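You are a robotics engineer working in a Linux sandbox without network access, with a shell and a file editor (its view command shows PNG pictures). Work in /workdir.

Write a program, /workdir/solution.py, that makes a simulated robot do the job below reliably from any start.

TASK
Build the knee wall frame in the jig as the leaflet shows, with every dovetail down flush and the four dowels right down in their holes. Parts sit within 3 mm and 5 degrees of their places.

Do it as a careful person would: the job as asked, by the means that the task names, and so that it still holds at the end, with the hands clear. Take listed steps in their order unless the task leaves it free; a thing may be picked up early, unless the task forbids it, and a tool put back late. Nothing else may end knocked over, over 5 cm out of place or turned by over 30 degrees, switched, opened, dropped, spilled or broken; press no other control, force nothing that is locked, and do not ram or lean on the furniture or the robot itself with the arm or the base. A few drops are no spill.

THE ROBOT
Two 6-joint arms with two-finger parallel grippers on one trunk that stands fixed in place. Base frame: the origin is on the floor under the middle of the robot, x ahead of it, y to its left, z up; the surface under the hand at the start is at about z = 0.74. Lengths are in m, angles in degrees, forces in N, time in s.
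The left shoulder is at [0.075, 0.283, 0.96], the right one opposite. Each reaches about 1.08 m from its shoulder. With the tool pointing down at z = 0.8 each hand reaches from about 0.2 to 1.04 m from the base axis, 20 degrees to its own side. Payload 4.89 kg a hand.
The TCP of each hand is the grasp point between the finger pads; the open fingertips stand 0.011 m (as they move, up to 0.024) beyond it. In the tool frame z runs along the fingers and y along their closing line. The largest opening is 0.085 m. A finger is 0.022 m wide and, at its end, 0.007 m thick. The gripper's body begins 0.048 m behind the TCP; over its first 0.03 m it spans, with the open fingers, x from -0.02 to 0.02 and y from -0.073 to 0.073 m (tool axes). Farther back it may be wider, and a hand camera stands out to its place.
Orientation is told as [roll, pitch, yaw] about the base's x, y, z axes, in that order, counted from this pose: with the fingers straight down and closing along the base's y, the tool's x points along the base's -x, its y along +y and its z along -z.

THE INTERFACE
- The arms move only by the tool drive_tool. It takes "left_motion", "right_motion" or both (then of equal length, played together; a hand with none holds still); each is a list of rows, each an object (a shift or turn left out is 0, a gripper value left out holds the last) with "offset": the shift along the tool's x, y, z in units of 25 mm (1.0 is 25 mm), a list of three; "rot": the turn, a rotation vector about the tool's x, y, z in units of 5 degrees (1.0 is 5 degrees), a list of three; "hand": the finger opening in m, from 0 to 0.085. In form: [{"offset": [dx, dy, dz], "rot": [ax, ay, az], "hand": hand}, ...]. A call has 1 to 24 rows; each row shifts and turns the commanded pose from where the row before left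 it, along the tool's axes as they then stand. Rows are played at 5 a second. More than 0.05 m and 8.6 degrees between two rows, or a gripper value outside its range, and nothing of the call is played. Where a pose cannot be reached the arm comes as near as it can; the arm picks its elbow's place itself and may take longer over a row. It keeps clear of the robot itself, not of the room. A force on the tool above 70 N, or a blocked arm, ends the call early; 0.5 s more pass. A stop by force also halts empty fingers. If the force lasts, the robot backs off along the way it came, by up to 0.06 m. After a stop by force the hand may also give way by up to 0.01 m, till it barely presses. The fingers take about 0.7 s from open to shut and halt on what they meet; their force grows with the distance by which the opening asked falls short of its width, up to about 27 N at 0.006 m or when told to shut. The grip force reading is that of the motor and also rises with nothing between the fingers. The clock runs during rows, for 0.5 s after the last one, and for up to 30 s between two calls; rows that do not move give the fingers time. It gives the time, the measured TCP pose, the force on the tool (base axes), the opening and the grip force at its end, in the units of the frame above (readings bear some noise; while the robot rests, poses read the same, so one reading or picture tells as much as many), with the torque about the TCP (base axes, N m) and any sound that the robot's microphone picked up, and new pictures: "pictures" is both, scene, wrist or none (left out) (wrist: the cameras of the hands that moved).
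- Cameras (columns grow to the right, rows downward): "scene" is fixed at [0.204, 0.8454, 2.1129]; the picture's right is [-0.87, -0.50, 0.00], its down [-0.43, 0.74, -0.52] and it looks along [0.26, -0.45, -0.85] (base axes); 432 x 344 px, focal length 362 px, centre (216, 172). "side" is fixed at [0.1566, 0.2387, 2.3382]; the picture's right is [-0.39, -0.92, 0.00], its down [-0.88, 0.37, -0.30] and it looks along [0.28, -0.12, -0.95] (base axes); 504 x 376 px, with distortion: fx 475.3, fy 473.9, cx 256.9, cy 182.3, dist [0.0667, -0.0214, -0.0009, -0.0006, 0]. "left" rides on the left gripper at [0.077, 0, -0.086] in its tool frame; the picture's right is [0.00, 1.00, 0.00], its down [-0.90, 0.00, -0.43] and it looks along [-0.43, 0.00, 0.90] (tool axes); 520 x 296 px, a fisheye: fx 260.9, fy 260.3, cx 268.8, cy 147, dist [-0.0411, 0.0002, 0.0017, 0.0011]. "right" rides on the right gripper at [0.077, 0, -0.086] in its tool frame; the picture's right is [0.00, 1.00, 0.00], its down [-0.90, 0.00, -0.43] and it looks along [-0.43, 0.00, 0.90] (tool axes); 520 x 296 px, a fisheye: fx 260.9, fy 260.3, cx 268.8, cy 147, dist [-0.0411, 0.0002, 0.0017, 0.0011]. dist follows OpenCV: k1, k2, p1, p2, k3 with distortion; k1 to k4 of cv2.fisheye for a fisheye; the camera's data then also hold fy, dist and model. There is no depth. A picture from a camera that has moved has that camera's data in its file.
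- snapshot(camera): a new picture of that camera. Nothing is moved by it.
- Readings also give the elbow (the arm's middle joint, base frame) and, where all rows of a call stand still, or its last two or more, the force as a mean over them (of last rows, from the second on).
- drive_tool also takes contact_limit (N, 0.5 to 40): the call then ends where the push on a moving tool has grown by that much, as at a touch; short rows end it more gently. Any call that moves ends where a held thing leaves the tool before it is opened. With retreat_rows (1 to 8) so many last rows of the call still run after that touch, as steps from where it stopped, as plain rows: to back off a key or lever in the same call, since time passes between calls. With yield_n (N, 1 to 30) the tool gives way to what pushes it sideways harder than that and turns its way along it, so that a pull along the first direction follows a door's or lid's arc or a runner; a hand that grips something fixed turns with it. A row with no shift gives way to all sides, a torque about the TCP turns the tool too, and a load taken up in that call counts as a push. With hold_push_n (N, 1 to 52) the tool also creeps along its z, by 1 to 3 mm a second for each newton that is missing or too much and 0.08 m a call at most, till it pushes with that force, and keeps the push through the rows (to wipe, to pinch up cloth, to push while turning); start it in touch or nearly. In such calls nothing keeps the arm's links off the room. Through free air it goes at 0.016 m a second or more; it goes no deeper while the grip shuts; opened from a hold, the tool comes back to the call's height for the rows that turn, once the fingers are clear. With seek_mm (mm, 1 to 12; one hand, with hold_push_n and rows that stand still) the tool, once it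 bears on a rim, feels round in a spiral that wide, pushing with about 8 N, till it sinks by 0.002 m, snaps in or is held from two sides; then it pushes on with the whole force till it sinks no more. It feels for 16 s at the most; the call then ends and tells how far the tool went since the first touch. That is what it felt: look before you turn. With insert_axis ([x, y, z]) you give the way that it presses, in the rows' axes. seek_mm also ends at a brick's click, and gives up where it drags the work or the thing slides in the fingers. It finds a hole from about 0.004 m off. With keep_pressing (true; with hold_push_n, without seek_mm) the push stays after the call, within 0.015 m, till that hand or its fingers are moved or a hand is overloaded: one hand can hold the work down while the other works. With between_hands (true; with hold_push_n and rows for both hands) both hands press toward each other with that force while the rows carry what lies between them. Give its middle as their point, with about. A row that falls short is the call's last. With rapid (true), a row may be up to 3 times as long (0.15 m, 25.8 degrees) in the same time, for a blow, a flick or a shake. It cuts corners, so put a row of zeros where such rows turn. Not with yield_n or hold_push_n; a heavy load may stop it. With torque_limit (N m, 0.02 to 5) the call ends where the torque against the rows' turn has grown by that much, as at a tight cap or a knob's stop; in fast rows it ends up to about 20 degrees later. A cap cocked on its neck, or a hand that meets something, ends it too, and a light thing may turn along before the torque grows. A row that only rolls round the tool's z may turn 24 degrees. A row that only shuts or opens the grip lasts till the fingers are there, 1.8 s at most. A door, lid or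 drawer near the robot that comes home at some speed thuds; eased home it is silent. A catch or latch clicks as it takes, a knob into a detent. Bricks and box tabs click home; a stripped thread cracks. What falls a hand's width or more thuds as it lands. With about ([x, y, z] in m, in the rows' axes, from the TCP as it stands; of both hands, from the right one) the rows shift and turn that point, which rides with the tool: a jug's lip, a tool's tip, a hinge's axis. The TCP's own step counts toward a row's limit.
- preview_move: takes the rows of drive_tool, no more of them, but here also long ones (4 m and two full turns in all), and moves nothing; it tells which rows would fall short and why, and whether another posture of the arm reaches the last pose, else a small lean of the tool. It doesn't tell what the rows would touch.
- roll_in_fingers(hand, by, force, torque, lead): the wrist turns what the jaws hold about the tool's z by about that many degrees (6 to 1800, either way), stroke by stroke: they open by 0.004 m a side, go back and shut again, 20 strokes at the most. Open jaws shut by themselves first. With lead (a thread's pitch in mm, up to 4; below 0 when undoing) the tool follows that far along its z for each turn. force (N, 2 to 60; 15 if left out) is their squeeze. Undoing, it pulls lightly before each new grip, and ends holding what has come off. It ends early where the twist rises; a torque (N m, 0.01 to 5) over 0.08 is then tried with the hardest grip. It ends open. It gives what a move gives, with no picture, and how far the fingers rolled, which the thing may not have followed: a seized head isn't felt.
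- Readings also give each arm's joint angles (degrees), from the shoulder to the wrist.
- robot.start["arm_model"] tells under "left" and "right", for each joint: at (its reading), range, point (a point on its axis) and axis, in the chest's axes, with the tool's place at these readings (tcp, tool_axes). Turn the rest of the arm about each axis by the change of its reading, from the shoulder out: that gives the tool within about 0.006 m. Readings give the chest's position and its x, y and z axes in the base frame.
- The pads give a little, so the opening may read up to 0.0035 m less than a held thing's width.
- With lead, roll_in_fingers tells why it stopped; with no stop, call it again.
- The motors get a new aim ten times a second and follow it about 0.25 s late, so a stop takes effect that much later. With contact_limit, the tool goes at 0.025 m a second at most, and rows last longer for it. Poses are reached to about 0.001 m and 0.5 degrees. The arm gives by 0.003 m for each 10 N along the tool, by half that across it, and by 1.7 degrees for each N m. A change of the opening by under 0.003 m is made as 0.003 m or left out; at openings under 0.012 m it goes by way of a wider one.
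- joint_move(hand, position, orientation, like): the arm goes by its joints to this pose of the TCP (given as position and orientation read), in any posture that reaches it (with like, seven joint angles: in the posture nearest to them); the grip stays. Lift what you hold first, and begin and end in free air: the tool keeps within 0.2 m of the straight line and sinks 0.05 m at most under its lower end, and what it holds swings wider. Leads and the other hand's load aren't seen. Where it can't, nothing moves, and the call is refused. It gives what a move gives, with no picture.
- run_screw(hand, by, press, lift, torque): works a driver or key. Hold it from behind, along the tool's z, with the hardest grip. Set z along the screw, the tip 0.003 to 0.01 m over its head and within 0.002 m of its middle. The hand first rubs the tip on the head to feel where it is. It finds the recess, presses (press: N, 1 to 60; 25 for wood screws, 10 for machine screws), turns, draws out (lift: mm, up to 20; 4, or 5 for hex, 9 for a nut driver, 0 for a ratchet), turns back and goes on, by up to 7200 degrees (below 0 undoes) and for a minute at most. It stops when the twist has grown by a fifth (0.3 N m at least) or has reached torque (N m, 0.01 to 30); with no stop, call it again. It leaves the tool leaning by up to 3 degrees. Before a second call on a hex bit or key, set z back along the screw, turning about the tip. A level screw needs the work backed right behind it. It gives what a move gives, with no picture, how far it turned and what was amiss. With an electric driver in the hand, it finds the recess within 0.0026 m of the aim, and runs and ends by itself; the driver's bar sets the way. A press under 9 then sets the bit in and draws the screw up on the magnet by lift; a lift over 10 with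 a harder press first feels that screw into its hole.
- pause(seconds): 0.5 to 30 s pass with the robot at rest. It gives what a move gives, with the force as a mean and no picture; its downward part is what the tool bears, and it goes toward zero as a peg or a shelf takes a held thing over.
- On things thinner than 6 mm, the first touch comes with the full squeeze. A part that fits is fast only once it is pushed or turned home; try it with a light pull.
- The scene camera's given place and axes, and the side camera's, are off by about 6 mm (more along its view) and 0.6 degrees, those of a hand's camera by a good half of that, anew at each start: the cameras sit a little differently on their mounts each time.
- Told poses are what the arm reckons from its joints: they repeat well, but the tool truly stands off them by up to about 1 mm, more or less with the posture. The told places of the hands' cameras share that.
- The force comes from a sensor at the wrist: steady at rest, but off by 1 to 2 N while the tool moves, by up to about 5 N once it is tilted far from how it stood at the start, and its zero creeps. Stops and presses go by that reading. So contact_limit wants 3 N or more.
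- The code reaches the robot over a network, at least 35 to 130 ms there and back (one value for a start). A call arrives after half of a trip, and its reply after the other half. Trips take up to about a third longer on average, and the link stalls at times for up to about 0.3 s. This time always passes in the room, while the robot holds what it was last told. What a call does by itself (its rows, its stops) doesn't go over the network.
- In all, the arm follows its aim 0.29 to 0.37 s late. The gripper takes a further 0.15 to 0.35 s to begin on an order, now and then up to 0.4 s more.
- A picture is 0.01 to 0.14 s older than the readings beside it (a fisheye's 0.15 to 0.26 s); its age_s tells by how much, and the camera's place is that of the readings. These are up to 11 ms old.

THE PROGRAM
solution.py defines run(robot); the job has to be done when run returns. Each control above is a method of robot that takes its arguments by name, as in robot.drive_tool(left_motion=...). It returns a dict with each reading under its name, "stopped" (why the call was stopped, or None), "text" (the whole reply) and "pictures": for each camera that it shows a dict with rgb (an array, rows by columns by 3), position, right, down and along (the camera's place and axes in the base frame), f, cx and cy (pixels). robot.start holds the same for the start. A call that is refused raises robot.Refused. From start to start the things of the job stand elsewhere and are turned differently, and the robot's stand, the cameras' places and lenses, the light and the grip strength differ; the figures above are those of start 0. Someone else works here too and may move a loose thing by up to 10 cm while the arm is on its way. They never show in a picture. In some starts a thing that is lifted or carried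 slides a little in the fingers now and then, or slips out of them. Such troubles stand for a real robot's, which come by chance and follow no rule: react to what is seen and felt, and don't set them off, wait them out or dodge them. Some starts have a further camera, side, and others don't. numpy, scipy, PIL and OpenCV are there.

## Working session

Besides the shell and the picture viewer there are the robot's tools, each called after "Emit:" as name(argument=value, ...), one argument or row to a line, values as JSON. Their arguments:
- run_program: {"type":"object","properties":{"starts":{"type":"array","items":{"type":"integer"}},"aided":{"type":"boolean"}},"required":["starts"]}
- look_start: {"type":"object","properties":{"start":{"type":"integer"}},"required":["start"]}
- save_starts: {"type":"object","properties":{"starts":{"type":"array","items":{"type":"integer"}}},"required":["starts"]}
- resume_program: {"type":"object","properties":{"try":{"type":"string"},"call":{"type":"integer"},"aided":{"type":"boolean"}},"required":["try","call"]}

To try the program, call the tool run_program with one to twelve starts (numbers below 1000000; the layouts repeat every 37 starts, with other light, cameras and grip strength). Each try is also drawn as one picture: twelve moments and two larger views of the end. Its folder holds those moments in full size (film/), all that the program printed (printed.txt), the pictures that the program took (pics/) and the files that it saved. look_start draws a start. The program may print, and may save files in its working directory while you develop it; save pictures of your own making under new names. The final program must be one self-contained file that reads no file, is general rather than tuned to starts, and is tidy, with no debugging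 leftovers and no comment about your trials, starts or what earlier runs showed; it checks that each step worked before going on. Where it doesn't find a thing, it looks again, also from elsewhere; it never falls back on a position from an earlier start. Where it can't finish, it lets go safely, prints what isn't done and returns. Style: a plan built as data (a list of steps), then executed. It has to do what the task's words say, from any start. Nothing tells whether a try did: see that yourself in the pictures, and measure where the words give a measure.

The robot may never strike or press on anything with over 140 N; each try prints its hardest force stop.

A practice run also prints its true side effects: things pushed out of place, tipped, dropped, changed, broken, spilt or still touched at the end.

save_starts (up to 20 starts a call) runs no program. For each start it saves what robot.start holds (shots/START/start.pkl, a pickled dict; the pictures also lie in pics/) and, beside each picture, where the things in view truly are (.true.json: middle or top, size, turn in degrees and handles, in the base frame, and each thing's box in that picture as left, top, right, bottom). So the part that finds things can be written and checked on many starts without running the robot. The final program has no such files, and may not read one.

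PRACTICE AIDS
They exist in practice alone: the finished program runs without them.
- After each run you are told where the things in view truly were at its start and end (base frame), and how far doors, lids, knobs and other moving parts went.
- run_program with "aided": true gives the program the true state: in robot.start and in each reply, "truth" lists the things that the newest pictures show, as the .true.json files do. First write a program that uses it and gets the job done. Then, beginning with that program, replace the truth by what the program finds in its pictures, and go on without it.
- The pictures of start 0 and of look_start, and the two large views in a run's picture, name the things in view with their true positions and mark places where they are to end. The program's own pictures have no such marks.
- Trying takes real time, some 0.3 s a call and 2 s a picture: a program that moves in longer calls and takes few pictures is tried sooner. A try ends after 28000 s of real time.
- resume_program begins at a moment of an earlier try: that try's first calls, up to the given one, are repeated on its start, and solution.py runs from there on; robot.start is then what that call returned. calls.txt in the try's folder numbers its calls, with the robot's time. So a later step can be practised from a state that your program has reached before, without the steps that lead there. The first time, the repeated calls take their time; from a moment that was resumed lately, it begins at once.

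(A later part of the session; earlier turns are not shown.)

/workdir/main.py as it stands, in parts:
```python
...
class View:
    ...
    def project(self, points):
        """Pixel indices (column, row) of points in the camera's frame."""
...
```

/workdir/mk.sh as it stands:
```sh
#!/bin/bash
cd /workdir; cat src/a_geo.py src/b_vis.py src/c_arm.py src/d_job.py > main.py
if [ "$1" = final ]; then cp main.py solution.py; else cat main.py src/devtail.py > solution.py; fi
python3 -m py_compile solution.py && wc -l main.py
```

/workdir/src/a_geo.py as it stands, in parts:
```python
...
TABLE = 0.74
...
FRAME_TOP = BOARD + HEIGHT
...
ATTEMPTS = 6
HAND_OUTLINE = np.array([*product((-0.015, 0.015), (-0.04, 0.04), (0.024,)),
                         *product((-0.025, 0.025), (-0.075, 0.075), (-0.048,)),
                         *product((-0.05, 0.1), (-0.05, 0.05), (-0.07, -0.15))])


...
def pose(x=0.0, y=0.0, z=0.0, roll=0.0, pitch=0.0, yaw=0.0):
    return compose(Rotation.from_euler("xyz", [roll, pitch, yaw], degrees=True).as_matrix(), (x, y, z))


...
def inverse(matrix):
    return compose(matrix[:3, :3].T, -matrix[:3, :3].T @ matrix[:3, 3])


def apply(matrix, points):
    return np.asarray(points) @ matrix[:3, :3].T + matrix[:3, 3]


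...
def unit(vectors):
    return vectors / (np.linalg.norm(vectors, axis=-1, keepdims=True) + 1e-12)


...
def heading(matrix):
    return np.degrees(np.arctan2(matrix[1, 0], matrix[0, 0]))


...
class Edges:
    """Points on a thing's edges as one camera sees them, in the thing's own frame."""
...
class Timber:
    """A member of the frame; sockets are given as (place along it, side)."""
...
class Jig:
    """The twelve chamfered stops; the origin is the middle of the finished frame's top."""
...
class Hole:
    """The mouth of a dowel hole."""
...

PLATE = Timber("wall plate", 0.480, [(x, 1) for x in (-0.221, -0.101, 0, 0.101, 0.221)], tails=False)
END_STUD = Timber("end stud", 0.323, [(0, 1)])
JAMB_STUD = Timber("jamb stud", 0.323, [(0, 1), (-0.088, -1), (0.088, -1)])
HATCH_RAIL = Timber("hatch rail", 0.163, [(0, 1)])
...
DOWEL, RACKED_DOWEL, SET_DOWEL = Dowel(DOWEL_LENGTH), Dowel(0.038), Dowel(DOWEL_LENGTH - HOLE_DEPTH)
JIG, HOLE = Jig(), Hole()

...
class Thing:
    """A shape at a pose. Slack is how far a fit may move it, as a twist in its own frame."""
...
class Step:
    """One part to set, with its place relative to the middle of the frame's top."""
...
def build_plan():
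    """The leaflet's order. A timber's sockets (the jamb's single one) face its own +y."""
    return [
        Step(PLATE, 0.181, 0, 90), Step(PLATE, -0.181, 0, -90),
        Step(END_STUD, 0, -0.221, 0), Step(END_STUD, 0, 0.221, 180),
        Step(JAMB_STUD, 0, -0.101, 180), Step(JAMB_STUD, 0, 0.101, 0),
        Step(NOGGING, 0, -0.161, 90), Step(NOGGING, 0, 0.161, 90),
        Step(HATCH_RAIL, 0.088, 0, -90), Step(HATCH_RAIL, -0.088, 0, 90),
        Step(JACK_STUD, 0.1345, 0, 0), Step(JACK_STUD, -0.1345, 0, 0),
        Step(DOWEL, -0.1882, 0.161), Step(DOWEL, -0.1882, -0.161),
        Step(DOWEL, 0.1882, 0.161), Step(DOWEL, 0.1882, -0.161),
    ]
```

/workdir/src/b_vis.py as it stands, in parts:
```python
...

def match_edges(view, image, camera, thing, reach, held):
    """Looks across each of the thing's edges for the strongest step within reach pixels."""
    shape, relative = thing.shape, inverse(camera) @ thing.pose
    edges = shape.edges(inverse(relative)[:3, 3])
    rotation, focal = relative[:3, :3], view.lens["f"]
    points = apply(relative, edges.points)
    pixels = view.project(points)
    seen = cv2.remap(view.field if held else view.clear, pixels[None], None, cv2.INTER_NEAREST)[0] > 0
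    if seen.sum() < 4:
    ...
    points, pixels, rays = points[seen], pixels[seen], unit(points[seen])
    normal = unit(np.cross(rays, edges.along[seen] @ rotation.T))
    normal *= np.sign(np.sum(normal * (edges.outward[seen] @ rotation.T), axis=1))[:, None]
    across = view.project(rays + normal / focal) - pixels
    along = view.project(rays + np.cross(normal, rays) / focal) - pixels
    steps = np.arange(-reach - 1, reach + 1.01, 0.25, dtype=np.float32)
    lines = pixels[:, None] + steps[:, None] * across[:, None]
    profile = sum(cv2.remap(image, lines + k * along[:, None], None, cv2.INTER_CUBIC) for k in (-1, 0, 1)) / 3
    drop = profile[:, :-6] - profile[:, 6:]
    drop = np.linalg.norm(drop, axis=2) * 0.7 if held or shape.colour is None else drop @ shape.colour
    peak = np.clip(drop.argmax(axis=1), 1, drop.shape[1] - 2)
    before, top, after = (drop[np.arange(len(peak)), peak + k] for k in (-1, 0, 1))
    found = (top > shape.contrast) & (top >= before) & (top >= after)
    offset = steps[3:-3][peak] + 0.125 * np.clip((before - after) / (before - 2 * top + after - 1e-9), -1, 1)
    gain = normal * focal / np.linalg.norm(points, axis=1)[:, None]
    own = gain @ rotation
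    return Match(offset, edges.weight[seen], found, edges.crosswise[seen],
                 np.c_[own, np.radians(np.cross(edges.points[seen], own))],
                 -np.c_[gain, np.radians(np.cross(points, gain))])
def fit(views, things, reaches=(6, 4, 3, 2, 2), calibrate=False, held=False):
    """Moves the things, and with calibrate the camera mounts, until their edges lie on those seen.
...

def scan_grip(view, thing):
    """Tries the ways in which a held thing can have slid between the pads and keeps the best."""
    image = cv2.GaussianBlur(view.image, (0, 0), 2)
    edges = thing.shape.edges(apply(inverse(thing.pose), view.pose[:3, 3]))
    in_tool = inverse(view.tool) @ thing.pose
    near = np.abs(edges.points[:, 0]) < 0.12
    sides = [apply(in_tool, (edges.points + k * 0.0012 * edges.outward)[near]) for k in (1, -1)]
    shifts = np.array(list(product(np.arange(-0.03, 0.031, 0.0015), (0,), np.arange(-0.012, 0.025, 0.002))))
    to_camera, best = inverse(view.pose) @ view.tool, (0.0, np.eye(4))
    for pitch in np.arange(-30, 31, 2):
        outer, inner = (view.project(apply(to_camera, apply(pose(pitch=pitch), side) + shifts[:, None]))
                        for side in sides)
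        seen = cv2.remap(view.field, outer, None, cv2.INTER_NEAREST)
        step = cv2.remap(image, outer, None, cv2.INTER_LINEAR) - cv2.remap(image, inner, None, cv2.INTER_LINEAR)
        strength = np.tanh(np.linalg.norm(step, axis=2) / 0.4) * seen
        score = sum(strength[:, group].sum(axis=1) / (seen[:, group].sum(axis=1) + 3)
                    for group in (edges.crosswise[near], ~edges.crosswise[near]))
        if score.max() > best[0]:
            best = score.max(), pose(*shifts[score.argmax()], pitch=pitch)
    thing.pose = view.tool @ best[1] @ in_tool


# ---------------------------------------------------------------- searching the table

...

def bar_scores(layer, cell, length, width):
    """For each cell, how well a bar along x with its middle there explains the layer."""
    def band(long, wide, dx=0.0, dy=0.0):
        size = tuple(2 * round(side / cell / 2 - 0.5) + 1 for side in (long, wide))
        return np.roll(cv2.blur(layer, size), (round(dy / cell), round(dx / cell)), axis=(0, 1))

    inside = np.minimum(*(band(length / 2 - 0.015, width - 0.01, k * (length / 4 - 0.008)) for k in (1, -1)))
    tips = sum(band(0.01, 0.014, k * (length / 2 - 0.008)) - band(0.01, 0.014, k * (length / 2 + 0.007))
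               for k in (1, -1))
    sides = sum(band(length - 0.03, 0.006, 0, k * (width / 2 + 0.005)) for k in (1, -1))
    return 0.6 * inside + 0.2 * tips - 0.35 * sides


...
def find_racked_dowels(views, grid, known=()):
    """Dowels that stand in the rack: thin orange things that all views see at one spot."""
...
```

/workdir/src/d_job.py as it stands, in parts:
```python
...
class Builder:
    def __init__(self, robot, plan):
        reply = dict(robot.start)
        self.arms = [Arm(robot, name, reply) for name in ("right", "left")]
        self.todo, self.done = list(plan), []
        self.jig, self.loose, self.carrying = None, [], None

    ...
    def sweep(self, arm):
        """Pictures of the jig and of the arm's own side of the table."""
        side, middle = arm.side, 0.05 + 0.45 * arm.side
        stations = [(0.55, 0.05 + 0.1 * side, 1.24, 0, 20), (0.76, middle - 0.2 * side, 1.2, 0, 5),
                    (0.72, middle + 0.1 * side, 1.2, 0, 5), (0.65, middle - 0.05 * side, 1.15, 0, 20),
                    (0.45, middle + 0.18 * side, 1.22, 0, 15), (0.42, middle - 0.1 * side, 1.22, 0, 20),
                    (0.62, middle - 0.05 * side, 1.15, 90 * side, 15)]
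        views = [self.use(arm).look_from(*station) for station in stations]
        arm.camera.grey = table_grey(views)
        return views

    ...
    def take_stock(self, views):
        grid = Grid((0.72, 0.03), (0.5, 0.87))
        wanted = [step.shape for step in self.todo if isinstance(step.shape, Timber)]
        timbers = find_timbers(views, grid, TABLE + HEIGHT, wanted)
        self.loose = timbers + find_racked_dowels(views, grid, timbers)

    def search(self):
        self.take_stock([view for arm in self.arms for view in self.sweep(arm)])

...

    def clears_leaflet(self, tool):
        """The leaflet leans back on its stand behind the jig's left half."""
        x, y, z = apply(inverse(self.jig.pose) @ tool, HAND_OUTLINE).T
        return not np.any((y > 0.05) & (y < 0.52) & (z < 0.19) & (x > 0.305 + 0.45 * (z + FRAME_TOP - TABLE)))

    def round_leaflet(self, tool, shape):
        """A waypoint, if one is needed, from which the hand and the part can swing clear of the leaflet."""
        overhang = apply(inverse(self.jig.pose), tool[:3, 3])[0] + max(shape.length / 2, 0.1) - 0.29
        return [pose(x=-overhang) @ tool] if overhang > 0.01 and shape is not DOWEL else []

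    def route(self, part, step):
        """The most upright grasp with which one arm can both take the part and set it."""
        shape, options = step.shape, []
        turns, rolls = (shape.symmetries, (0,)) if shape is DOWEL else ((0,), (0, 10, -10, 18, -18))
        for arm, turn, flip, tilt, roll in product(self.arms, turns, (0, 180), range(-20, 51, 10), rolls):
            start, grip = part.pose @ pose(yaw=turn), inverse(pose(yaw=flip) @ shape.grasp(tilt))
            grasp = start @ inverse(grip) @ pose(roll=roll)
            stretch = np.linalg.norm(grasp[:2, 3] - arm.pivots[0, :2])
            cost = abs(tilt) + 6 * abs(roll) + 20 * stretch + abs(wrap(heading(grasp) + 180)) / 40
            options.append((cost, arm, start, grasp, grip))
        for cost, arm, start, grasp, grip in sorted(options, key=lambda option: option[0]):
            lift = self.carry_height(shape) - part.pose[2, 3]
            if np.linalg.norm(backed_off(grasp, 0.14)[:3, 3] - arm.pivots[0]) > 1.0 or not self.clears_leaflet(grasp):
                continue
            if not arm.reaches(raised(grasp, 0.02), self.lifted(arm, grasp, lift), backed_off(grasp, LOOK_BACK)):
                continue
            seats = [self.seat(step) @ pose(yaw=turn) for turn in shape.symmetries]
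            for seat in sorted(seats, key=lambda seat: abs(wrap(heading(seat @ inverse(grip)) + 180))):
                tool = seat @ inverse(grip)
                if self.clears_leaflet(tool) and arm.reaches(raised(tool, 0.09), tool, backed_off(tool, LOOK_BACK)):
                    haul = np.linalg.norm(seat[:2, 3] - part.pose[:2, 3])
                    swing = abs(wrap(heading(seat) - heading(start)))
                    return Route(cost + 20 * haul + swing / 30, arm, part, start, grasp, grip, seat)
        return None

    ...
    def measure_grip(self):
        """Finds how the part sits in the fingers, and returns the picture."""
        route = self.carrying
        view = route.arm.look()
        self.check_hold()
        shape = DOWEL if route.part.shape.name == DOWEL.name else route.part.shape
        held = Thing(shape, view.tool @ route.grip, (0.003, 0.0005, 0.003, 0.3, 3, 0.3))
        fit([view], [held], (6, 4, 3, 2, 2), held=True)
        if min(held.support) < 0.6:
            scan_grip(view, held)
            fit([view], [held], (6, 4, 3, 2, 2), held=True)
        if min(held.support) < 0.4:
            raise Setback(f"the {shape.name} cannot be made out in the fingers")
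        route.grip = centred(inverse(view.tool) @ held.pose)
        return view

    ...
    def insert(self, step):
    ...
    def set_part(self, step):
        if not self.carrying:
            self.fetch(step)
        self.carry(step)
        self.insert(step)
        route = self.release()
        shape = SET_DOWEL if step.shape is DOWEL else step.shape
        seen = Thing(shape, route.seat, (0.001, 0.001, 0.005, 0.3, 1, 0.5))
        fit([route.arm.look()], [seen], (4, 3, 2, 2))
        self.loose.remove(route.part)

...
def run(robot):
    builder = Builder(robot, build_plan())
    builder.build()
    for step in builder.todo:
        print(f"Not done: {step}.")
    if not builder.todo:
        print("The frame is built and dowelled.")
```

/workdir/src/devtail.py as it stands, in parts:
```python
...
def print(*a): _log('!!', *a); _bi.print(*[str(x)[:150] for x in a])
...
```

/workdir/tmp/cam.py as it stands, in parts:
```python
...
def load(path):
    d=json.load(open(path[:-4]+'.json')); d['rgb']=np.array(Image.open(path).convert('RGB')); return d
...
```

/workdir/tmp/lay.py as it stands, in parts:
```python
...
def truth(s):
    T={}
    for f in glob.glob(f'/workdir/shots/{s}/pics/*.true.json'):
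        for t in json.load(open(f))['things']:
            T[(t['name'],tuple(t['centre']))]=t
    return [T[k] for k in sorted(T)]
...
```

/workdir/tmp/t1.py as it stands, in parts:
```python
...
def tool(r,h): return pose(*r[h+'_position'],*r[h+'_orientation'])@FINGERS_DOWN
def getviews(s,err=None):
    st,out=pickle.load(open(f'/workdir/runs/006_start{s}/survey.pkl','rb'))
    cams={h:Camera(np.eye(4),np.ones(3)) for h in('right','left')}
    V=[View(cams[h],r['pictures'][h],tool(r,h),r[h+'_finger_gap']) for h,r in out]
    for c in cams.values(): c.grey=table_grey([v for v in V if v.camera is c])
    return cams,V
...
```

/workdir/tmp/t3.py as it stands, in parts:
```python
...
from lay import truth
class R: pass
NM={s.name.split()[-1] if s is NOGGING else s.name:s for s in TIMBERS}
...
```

```bash
cd /workdir && sed -i 's/^class R: pass/class R: pass\nArm.park=lambda s:0/' tmp/t3.py && python3 tmp/t3.py 0; wc -l src/*
```

```text
0 4 views right [True, False, True, True, True, True, True, True, True, True, True] | dowe:l y0 l0,-10
1 1 views right [True, False, True, True, True, True, True, True, True, True, True]
2 14 views right [True, False, True, True, True, True, True, True, True, True, True] | dowe:r y0 l0,-20 | dowe:r y0 l0,-10
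3 7 views right [True, False, True, True, True, True, True, True, True, True, True] | dowe:r y0 l0,-10 | dowe:r y0 l0,-10 | dowe:r y0 l0,-20 | dowe:r y0 l0,-10
4 3 views right [True, False, True, True, True, True, True, True, True, True, True] | dowe:l y0 l0,-10
5 12 views right [True, False, True, True, True, True, True, True, True, True, True] | wall:r y-4 l-0,-10 | dowe:r y0 l0,-10 | dowe:r y0 l0,-10 | dowe:r y-130 l-0,30 | dowe:r y0 l0,-10
6 10 views right [True, False, True, True, True, True, True, True, True, True, True] | nogg:r y-141 l7,50 | dowe:r y0 l0,-10 | dowe:r y0 l0,-10 | dowe:r y0 l0,-20 | dowe:r y0 l0,-10
7 3 views right [True, False, True, True, True, True, True, True, True, True, True] | dowe:l y0 l0,-10
8 10 views right [True, False, True, True, True, True, True, True, True, True, True] | nogg:r y-13 l0,-10 | dowe:r y0 l0,-10 | dowe:l y0 l0,-10 | dowe:r y0 l0,-10
9 3 views right [True, False, True, True, True, True, True, True, True, True, True]
10 4 views right [True, False, True, True, True, True, True, True, True, True, True] | dowe:r y0 l0,-10
11 4 views right [True, False, True, True, True, True, True, True, True, True, True] | dowe:r y0 l0,-10
12 4 views right [True, False, True, True, True, True, True, True, True, True, True] | dowe:l y0 l0,-10
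13 10 views right [True, False, True, True, True, True, True, True, True, True, True] | dowe:r y0 l0,-20 | dowe:r y0 l0,-10
14 11 views right [True, False, True, True, True, True, True, True, True, True, True] | nogg:r y136 l-7,50 | dowe:l y0 l0,-10 | dowe:r y0 l0,-10 | dowe:l y0 l0,-10 | dowe:r y0 l0,-10
15 11 views right [True, False, True, True, True, True, True, True, True, True, True] | wall:r y-1 l-0,10 | nogg:r y35 l-0,-10 | jack:r y18 l-0,-0 TWIN | FAIL jack stud at (-0.135, +0.000) in the jig | dowe:r y0 l0,-10 | dowe:r y0 l0,-10 | dowe:r y-130 l-0,30 | dowe:r y0 l0,-10
16 3 views right [True, False, True, True, True, True, True, True, True, True, True] | dowe:r y0 l0,-10
17 2 views right [True, False, True, True, True, True, True, True, True, True, True] | dowe:r y0 l0,-10
18 5 views right [True, False, True, True, True, True, True, True, True, True, True] | dowe:l y0 l0,-10 | dowe:r y0 l0,-10 | dowe:l y0 l0,-10 | FAIL dowel at (+0.188, -0.161) in the jig
19 12 views right [True, False, True, True, True, True, True, True, True, True, True] | wall:r y-5 l0,-10 | nogg:r y30 l0,-10 | dowe:r y0 l0,-10 | dowe:r y0 l0,-10 | dowe:r y-130 l-0,30 | dowe:r y0 l0,-10
20 3 views right [True, False, True, True, True, True, True, True, True, True, True] | dowe:r y0 l0,-10
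21 9 views right [True, False, True, True, True, True, True, True, True, True, True] | nogg:r y69 l-0,-20 | dowe:r y0 l0,-20 | dowe:r y0 l0,-10
22 6 views right [True, False, True, True, True, True, True, True, True, True, True] | nogg:r y-102 l0,40 | dowe:r y0 l0,-10
23 4 views right [True, False, True, True, True, True, True, True, True, True, True] | dowe:l y0 l0,-10
24 1 views right [True, False, True, True, True, True, True, True, True, True, True]
25 4 views right [True, False, True, True, True, True, True, True, True, True, True] | dowe:r y0 l0,-10
26 4 views right [True, False, True, True, True, True, True, True, True, True, True] | dowe:l y0 l0,-10
27 9 views right [True, False, True, True, True, True, True, True, True, True, True] | jack:l y67 l-0,-10 | dowe:l y0 l0,-10 | dowe:r y0 l0,-10 | dowe:l y0 l0,-10 | dowe:r y0 l0,-10
28 3 views right [True, False, True, True, True, True, True, True, True, True, True] | nogg:r y-24 l-0,-10 | dowe:r y0 l0,-10
29 14 views right [True, False, True, True, True, True, True, True, True, True, True] | nogg:r y70 l0,-20 | dowe:l y0 l0,-10 | dowe:r y0 l0,-10 | dowe:l y0 l0,-10 | dowe:r y0 l0,-10
30 10 views right [True, False, True, True, True, True, True, True, True, True, True] | dowe:r y0 l0,-10 | dowe:l y0 l0,-10 | dowe:r y0 l0,-10
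31 7 views right [True, False, True, True, True, True, True, True, True, True, True] | nogg:r y-3 l-0,-10 | dowe:r y0 l0,-10 | dowe:r y0 l0,-10 | dowe:l y0 l0,-20 | FAIL dowel at (+0.188, -0.161) in the jig
32 10 views right [True, False, True, True, True, True, True, True, True, True, True] | dowe:l y0 l0,-10 | dowe:r y0 l0,-10 | dowe:l y0 l0,-10 | dowe:r y0 l0,-10
33 1 views right [True, False, True, True, True, True, True, True, True, True, True]
34 3 views right [True, False, True, True, True, True, True, True, True, True, True] | dowe:r y0 l0,-10
35 2 views right [True, False, True, True, True, True, True, True, True, True, True] | jack:l y-76 l0,-20
36 4 views right [True, False, True, True, True, True, True, True, True, True, True] | nogg:r y153 l-0,30 | dowe:r y0 l0,-10
  250 src/a_geo.py
  325 src/b_vis.py
  140 src/c_arm.py
  295 src/d_job.py
   54 src/devtail.py
 1064 total
```

```bash
cd /workdir && python3 - <<'E'
s=open('src/d_job.py').read()
s=s.replace("(0.76, middle - 0.2 * side, 1.2, 0, 5)","(0.72, middle - 0.16 * side, 1.2, 0, 0)")
open('src/d_job.py','w').write(s)
s=open('src/a_geo.py').read()
s=s.replace('''        Step(DOWEL, -0.1882, 0.161), Step(DOWEL, -0.1882, -0.161),
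        Step(DOWEL, 0.1882, 0.161), Step(DOWEL, 0.1882, -0.161),
''','''        Step(DOWEL, -0.1882, -0.161), Step(DOWEL, 0.1882, -0.161),
        Step(DOWEL, 0.1882, 0.161), Step(DOWEL, -0.1882, 0.161),
''')
open('src/a_geo.py','w').write(s)
import sys; sys.path.insert(0,'tmp')
from lay import truth
import numpy as np
for s in range(37):
    T=truth(s); d=min([t['centre'] for t in T if 'dowel' in t['name']],key=lambda c:c[1]); j=np.array([d[0]-0.27,d[1]+0.198])
    o=[(t['name'][:6],(t['centre'][:2]-j).round(3).tolist(),t['yaw']) for t in T if 'dowel' not in t['name'] and t['centre'][0]-j[0]>0.23 and t['centre'][1]-j[1]>-0.1]
    if o: print(s,j.round(3),o)
E
./mk.sh; python3 tmp/t3.py 1 | grep -E "FAIL|TWIN|views|,[3-5]0"
cat > tmp/sv4.py <<'E'
exec(open('/workdir/tmp/t1.py').read().split("if __name__")[0])
cams,V=getviews(14); cal,J,_=pickle.load(open('/workdir/tmp/cal14.pkl','rb'))
for h in cams: cams[h].mount=cal[h][0]
ims=[]
for i in (9,10,5,1):
    v=V[i]; im=cv2.resize(v.rgb,None,fx=2,fy=2,interpolation=cv2.INTER_CUBIC)
    P=np.array([(0.315,0.07,0),(0.315,0.5,0),(0.315+0.45*0.24,0.5,0.24),(0.315+0.45*0.24,0.07,0.24)])+[J[0,3],J[1,3],TABLE]
    for a,b in zip(P,np.roll(P,1,0)):
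        q=v.project(apply(inverse(v.pose),np.linspace(a,b,20)))*2+0.5; cv2.polylines(im,[np.int32(q)],False,(255,0,0))
    ims.append(im)
cv2.imwrite('/workdir/tmp/a.png',np.vstack([np.hstack(ims[:2]),np.hstack(ims[2:])])[...,::-1])
E
python3 tmp/sv4.py
```

```text
2 [0.625 0.   ] [('jack s', [0.235, 0.571], 73.0)]
4 [0.575 0.1  ] [('doveta', [0.258, 0.585], -102.0)]
5 [0.675 0.   ] [('jack s', [0.242, 0.417], -36.0)]
7 [0.575 0.05 ] [('jack s', [0.273, 0.545], -36.0)]
8 [0.625 0.05 ] [('jack s', [0.247, 0.459], -178.0)]
10 [ 0.575 -0.05 ] [('jack s', [0.255, 0.509], 36.0)]
12 [0.575 0.05 ] [('doveta', [0.257, 0.511], 113.0)]
13 [0.625 0.   ] [('jack s', [0.307, 0.569], 49.0)]
15 [0.675 0.   ] [('jack s', [0.294, 0.482], 85.0)]
17 [0.575 0.15 ] [('doveta', [0.237, 0.56], 40.0)]
21 [0.625 0.   ] [('doveta', [0.259, 0.499], 7.0)]
24 [0.525 0.15 ] [('jack s', [0.241, 0.442], -86.0)]
27 [0.625 0.15 ] [('jack s', [0.283, 0.54], -113.0)]
28 [0.575 0.   ] [('jack s', [0.246, 0.373], 170.0)]
30 [0.625 0.05 ] [('jack s', [0.261, 0.503], -50.0)]
31 [0.625 0.1  ] [('jack s', [0.279, 0.505], -42.0)]
35 [0.525 0.05 ] [('jack s', [0.275, 0.515], 104.0)]
1010 main.py
5 11 wall:r y-4 l-0,10 | dowe:r y0 l0,-10 | dowe:r y0 l0,-10 | dowe:r y-130 l-0,30 | dowe:r y0 l0,-10
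6 9 nogg:r y-141 l7,50 | dowe:r y0 l0,-10 | dowe:r y0 l0,-10 | dowe:r y0 l0,-20 | dowe:r y0 l0,-10
14 12 nogg:r y136 l-7,50 | dowe:r y0 l0,-10 | dowe:r y0 l0,-10 | dowe:l y0 l0,-10 | dowe:r y0 l0,-10
15 14 wall:r y-1 l0,-10 | nogg:r y35 l-0,-10 | jack:r y18 l-0,-0 TWIN | FAIL jack stud at (-0.135, +0.000) in the jig | dowe:r y0 l0,-10 | dowe:r y0 l0,-10 | dowe:r y-130 l-0,30 | dowe:r y0 l0,-10
18 7 dowe:r y0 l0,-10 | dowe:l y0 l0,-10 | dowe:l y0 l0,-10 | FAIL dowel at (-0.188, +0.161) in the jig
19 17 wall:r y-5 l0,-10 | nogg:r y30 l0,-10 | dowe:r y0 l0,-10 | dowe:r y0 l0,-10 | dowe:r y-130 l-0,30 | dowe:r y0 l0,-10
22 4 nogg:r y-102 l0,40 | dowe:r y0 l0,-10
31 6 nogg:r y-3 l-0,-10 | dowe:r y0 l0,-10 | dowe:r y0 l0,-10 | dowe:l y0 l0,-10 | FAIL dowel at (-0.188, +0.161) in the jig
36 3 nogg:r y153 l-0,30 | dowe:r y0 l0,-10
```

View /workdir/tmp/a.png

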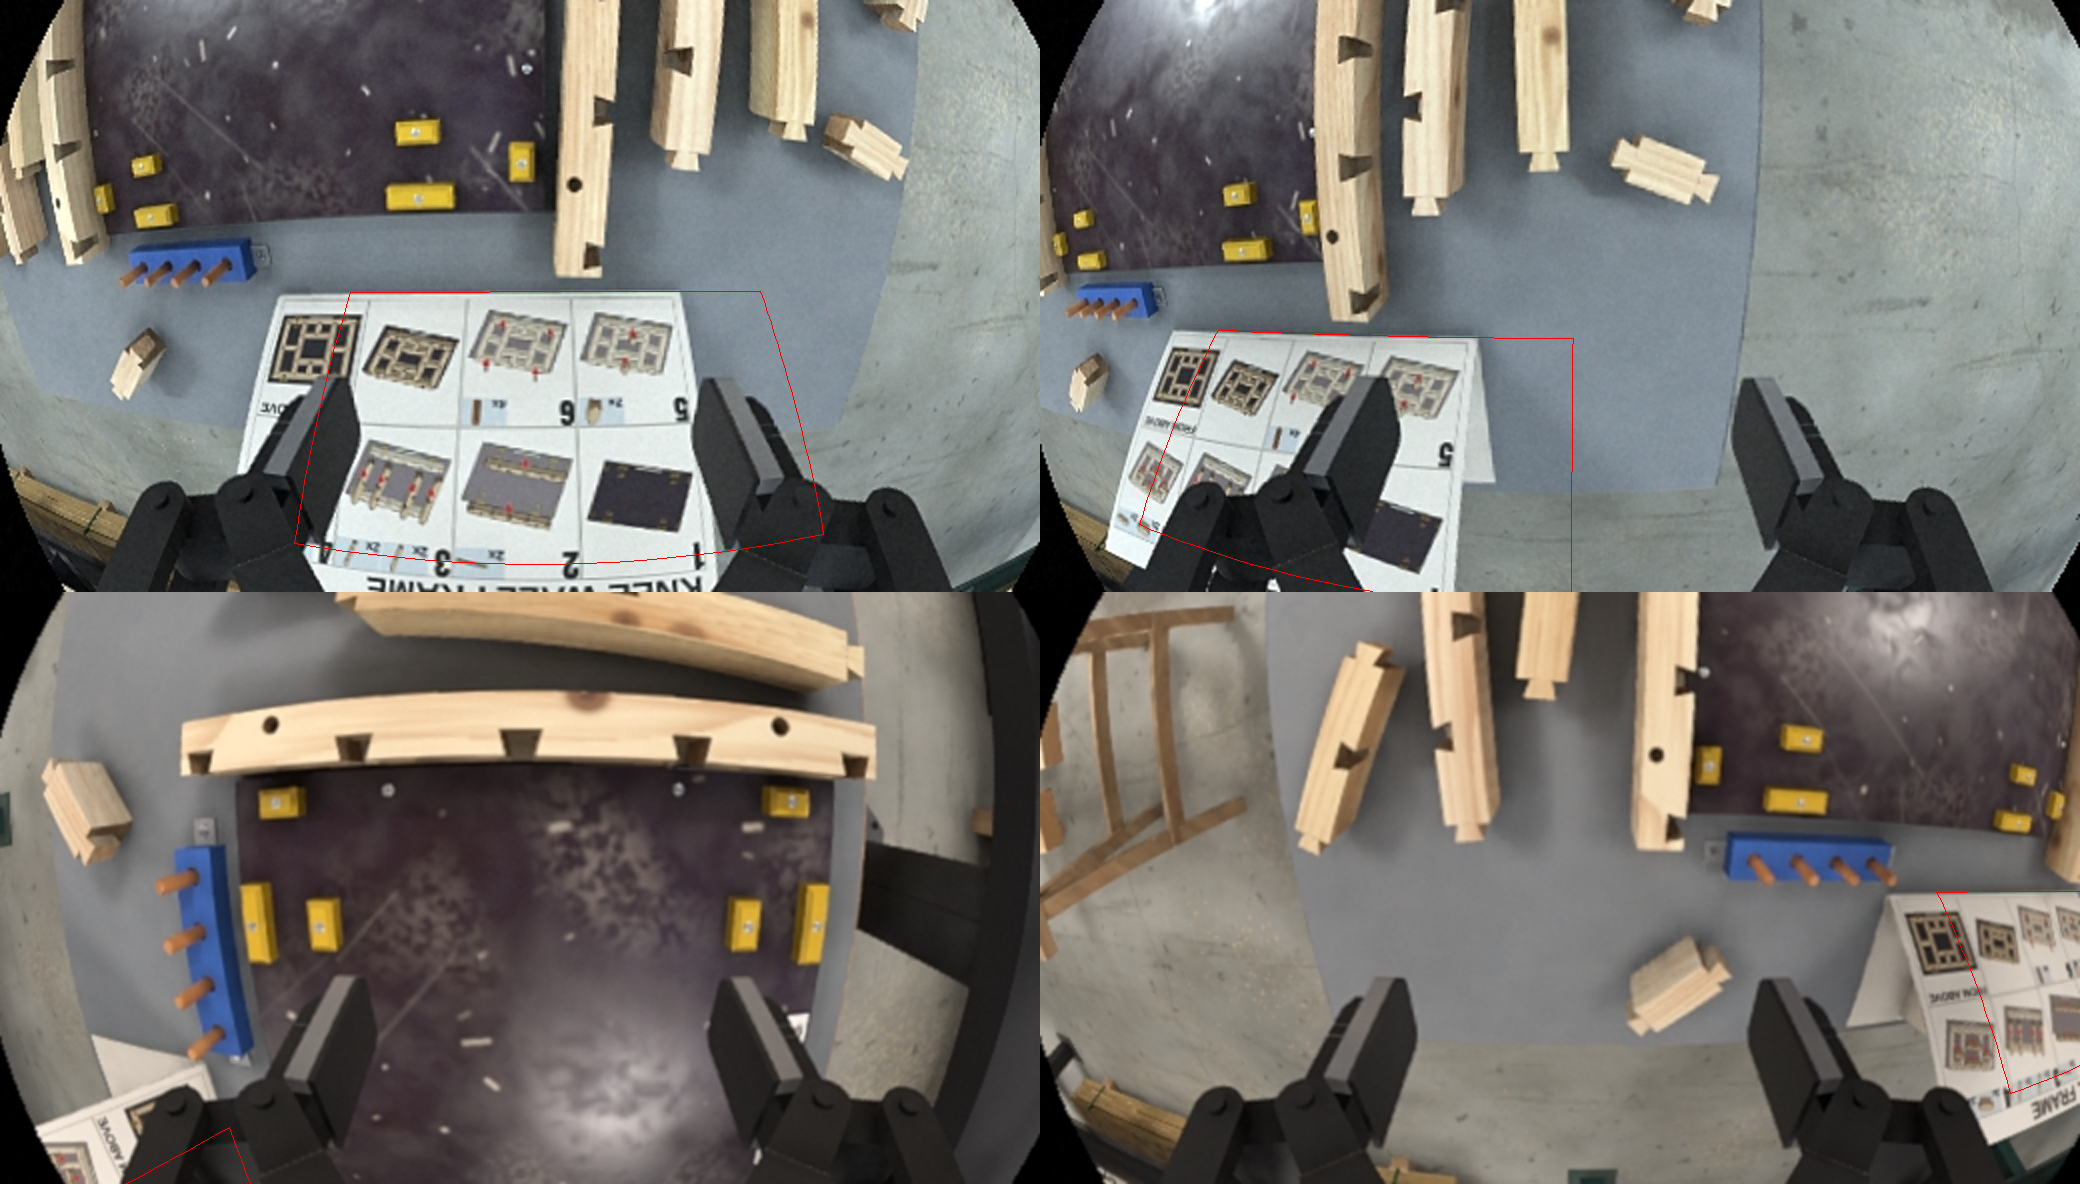

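```bash
cd /workdir && cat > tmp/sv5.py <<'E'
exec(open('/workdir/tmp/t1.py').read().split("if __name__")[0])
from scipy.optimize import least_squares
cams,V=getviews(14); cal,J,_=pickle.load(open('/workdir/tmp/cal14.pkl','rb'))
for h in cams: cams[h].mount=cal[h][0]
def tri(obs,z=None):
    f=lambda p:np.concatenate([V[i].project(apply(inverse(V[i].pose),np.array([[p[0],p[1],z or p[2]]])))[0]-np.array(q)/2 for i,q in obs])
    r=least_squares(f,[1,0.3,0.8],diff_step=1e-3); return (r.x-[J[0,3],J[1,3],0])*1000
print(tri([(9,(279,296)),(10,(135,331)),(1,(848,304))]),tri([(9,(681,293)),(10,(437,339))]),tri([(10,(456,481))],0.74),tri([(1,(808,432))],0.74))
ims=[]
for s in (14,6,24,36):
  cams,V=getviews(s); cal,J,_=pickle.load(open(f'/workdir/tmp/cal{s}.pkl','rb'))
  for h in cams: cams[h].mount=cal[h][0]
  for i in (9,10):
    v=V[i]; im=v.rgb.copy()
    P=np.array([(0.315,-0.02,0),(0.315,0.405,0),(0.315+0.11,0.405,0.28),(0.315+0.11,-0.02,0.28)])+[J[0,3],J[1,3],TABLE]
    for a,b in zip(P,np.roll(P,1,0)):
        q=v.project(apply(inverse(v.pose),np.linspace(a,b,20))); cv2.polylines(im,[np.int32(q)],False,(255,0,0))
    ims.append(im)
cv2.imwrite('/workdir/tmp/a.png',np.vstack([np.hstack(ims[:4]),np.hstack(ims[4:])])[...,::-1])
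E
python3 tmp/sv5.py
```

```text
[317.37 -12.52 745.84] [312.25 406.75 749.75] [504.68 408.75 800.  ] [507.94  -6.54 800.  ]
```

View /workdir/tmp/a.png

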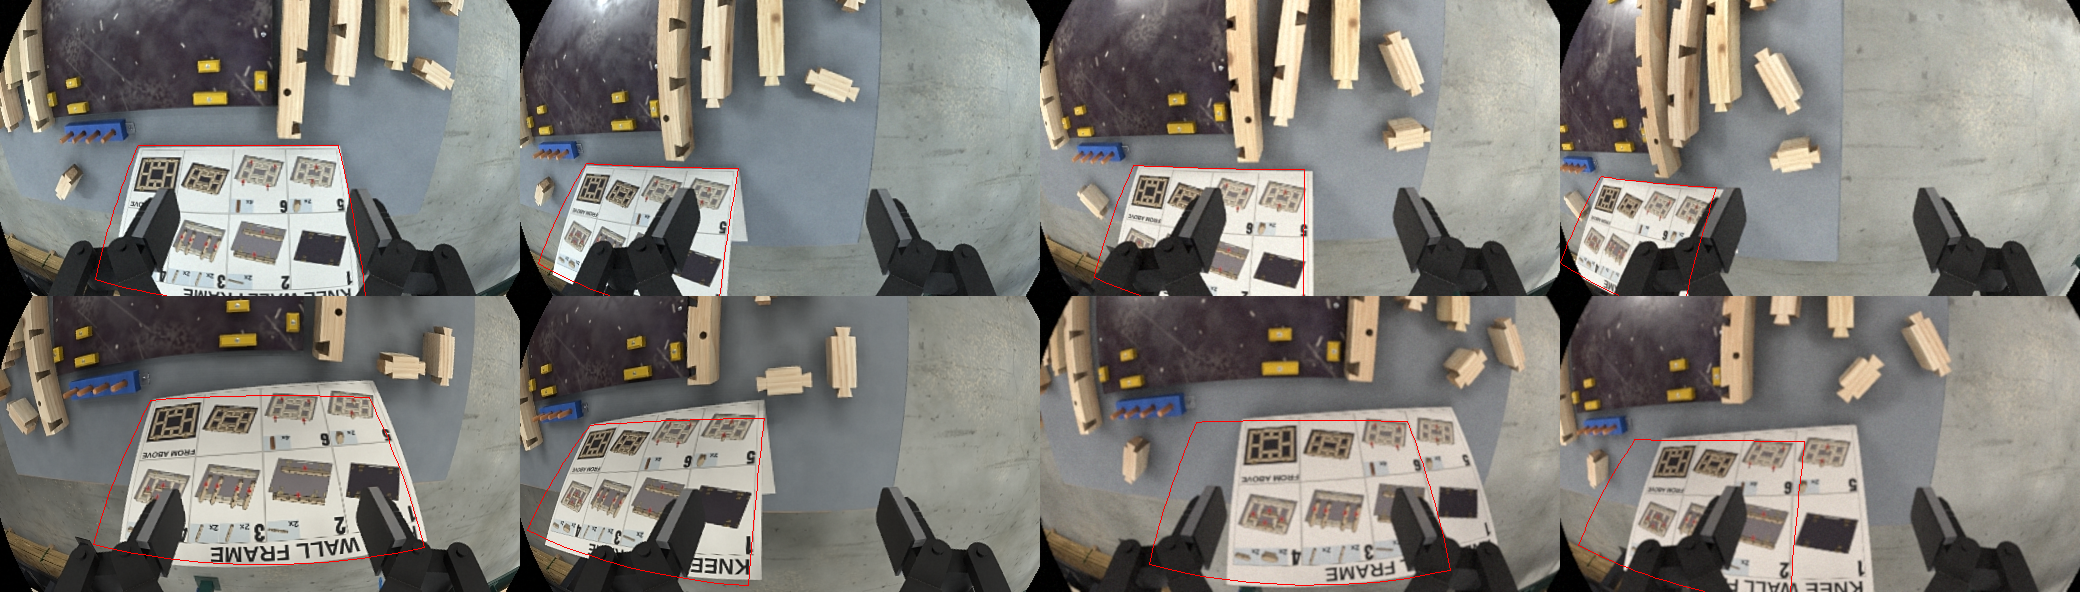

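```bash
cd /workdir && python3 - <<'E'
s=open('src/a_geo.py').read()
s=s.replace('''

PLATE = Timber(''','''

class Leaflet:
    """The front of the leaflet, an A3 tent card; the origin is the middle of its lower edge."""
    colour, contrast = (0, 0, 1), 0.08
    half_width, half_depth, height = 0.21, 0.097, 0.28

    def edges(self, eye):
        slope = np.array([self.half_depth, 0, self.height])
        runs = [((0, -self.half_width, 0.005), (0, 2 * self.half_width, 0), (-1, 0, 0)),
                ((0, self.half_width, 0), 0.7 * slope, (0, 1, 0)), ((0, -self.half_width, 0), 0.7 * slope, (0, -1, 0))]
        share = np.linspace(0.05, 0.95, 20)
        points = np.vstack([start + np.outer(share, run) for start, run, _ in runs])
        along, outward = (np.repeat([run[k] for run in runs], len(share), axis=0) for k in (1, 2))
        return Edges(points, unit(along), outward, np.ones(len(points)), outward[:, 1] != 0)

    def contains(self, points, margin):
        x, y, z = points.T
        within_slopes = np.abs(x - self.half_depth) < self.half_depth * (1 - z / self.height) + margin
        return np.any(within_slopes & (np.abs(y) < self.half_width + margin))


PLATE = Timber(''')
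s=s.replace("JIG, HOLE = Jig(), Hole()","JIG, HOLE, LEAFLET = Jig(), Hole(), Leaflet()")
s=s.replace('''HAND_OUTLINE = np.array([*product((-0.015, 0.015), (-0.04, 0.04), (0.024,)),
                         *product((-0.025, 0.025), (-0.075, 0.075), (-0.048,)),
                         *product((-0.05, 0.1), (-0.05, 0.05), (-0.07, -0.15))])
''','''HAND_BOXES = [((-0.012, -0.035, -0.04), (0.012, 0.035, 0.024)), ((-0.02, -0.07, -0.08), (0.02, 0.07, -0.04)),
              ((-0.045, -0.045, -0.25), (0.045, 0.045, -0.08)), ((0.045, -0.03, -0.12), (0.1, 0.03, -0.07))]
HAND_POINTS = np.array([point for low, high in HAND_BOXES for point in product(*np.linspace(low, high, 5).T)])
''')
open('src/a_geo.py','w').write(s)
s=open('src/b_vis.py').read()
a=s.index('def scan_grip'); b=s.index('# ---------------------------------------------------------------- searching the table')
s=s[:a]+'''def scan(views, thing, poses, straddle, held=False):
    """Puts the thing at the one of many poses at which its edges show best."""
    poses, scores = np.array(poses), np.zeros((len(poses), 2, 2))
    for view in views:
        image = cv2.GaussianBlur(view.image, (0, 0), 1.5)
        edges = thing.shape.edges(apply(inverse(thing.pose), view.pose[:3, 3]))
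        groups = np.c_[edges.crosswise, ~edges.crosswise] * edges.weight[:, None]
        for first in range(0, len(poses), 1000):
            relative = inverse(view.pose) @ poses[first:first + 1000]
            inner, outer = (view.project((edges.points + k * straddle * edges.outward) @ relative[:, :3, :3].mT
                                         + relative[:, None, :3, 3]) for k in (-1, 1))
            seen = cv2.remap(view.field if held else view.clear, outer, None, cv2.INTER_NEAREST)
            drop = cv2.remap(image, inner, None, cv2.INTER_LINEAR) - cv2.remap(image, outer, None, cv2.INTER_LINEAR)
            strength = np.tanh(step_height(drop, thing.shape, held) / 0.3) * seen
            scores[first:first + 1000] += np.dstack([strength @ groups, seen @ groups])
    thing.pose = poses[np.sum(scores[..., 0] / (scores[..., 1] + 3), axis=1).argmax()]


def slipped_poses(tool, grip):
    """The ways in which a held thing can have slid and tipped between the pads."""
    shifts = np.zeros((41, 19, 4, 4))
    shifts[..., 0, 3], shifts[..., 2, 3] = np.mgrid[-0.03:0.03:41j, -0.012:0.024:19j]
    return tool @ np.vstack([shifts.reshape(-1, 4, 4) + pose(pitch=pitch) for pitch in range(-30, 31, 2)]) @ grip


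'''+s[b:]
s=s.replace('''    drop = profile[:, :-6] - profile[:, 6:]
    drop = np.linalg.norm(drop, axis=2) * 0.7 if held or shape.colour is None else drop @ shape.colour
''','''    drop = step_height(profile[:, :-6] - profile[:, 6:], shape, held)
''')
s=s.replace('''def match_edges(''','''def step_height(drop, shape, held):
    """How strong an edge is. A held thing lies in the hand's shade, so any change of colour counts."""
    return np.linalg.norm(drop, axis=-1) * 0.7 if held or shape.colour is None else drop @ shape.colour


def match_edges(''')
s=s.replace('''def bar_scores(''','''def find_leaflet(views, jig):
    """Looks for the leaflet in the strip of table behind the jig."""
    places = product(np.arange(0.24, 0.44, 0.008), np.arange(-0.1, 0.45, 0.008), range(-12, 13, 3))
    poses = [jig.pose @ pose(x, y, TABLE - FRAME_TOP, yaw=yaw) for x, y, yaw in places]
    leaflet = Thing(LEAFLET, poses[0])
    scan(views, leaflet, poses, 0.006)
    fit(views, [leaflet])
    return leaflet


def bar_scores(''')
open('src/b_vis.py','w').write(s)
s=open('src/d_job.py').read()
s=s.replace("scan_grip(view, held)","scan([view], held, slipped_poses(view.tool, route.grip), 0.0012, held=True)")
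a=s.index('    def clears_leaflet'); b=s.index('    def route(self, part')
s=s[:a]+'''    def clears_leaflet(self, tool):
        return not LEAFLET.contains(apply(inverse(self.leaflet.pose) @ tool, HAND_POINTS), 0.012)

    def round_leaflet(self, tool, shape):
        """A waypoint, if one is needed, from which the hand and the part can swing clear of the leaflet."""
        front = apply(self.leaflet.pose, [(0, k * LEAFLET.half_width, 0) for k in (1, -1)])[:, 0].min()
        overhang = tool[0, 3] + max(shape.length / 2, 0.1) - front
        return [pose(x=-overhang) @ tool] if overhang > 0.01 and shape is not DOWEL else []

'''+s[b:]
s=s.replace("self.jig, self.loose, self.carrying = None, [], None","self.jig, self.leaflet, self.loose, self.carrying = None, None, [], None")
s=s.replace('''        self.loose = timbers + find_racked_dowels(views, grid, timbers)
''','''        self.loose = timbers + find_racked_dowels(views, grid, timbers)
        self.leaflet = find_leaflet(views, self.jig)
''')
s=s.replace("        if not self.carrying:\n            self.search()","        if self.jig and not self.carrying:\n            self.search()")
open('src/d_job.py','w').write(s)
E
./mk.sh; cat > tmp/sv5.py <<'E'
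exec(open('/workdir/tmp/t1.py').read().split("if __name__")[0])
ims=[]
for s in (6,24,3,4,10,14,16,17,29,33,34,36):
  cams,V=getviews(s); cal,J,_=pickle.load(open(f'/workdir/tmp/cal{s}.pkl','rb'))
  for h in cams: cams[h].mount=cal[h][0]
  t0=time.time(); L=find_leaflet(V,Thing(JIG,J)); print(s,(L.pose-J)[:2,3]*1000,round(heading(L.pose),1),L.support,round(time.time()-t0,1))
  for i in (9,):
    v=V[i]; im=v.rgb.copy()
    P=apply(L.pose,np.array([(0,-0.21,0),(0,0.21,0),(0.097,0.21,0.28),(0.097,-0.21,0.28)]))
    for a,b in zip(P,np.roll(P,1,0)):
        q=v.project(apply(inverse(v.pose),np.linspace(a,b,20))); cv2.polylines(im,[np.int32(q)],False,(255,0,0))
    ims.append(im)
cv2.imwrite('/workdir/tmp/a.png',np.vstack([np.hstack(ims[i:i+4]) for i in (0,4,8)])[...,::-1])
E
python3 tmp/sv5.py
```

```text
1047 main.py
6 [313.22 210.59] -0.5 [0.97 0.49] 2.5
24 [295.57 191.01] 4.4 [0.99 0.25] 2.3
3 [251.85 201.7 ] 2.2 [0.91 0.31] 2.2
4 [302.33 225.35] 1.0 [0.94 0.39] 2.2
10 [297.61 186.25] -2.4 [0.99 0.39] 2.2
14 [313.77 195.11] 0.4 [0.96 0.38] 3.3
16 [282.31 228.38] -2.9 [0.99 0.44] 3.4
17 [282.61 242.01] -4.5 [0.99 0.41] 2.5
29 [311.15 202.66] -0.5 [0.99 0.34] 2.1
33 [311.07 211.3 ] 0.1 [0.97 0.34] 2.1
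34 [304.51 253.07] 1.5 [0.99 0.37] 2.2
36 [292.94 289.39] 4.2 [0.99 0.46] 2.2
```

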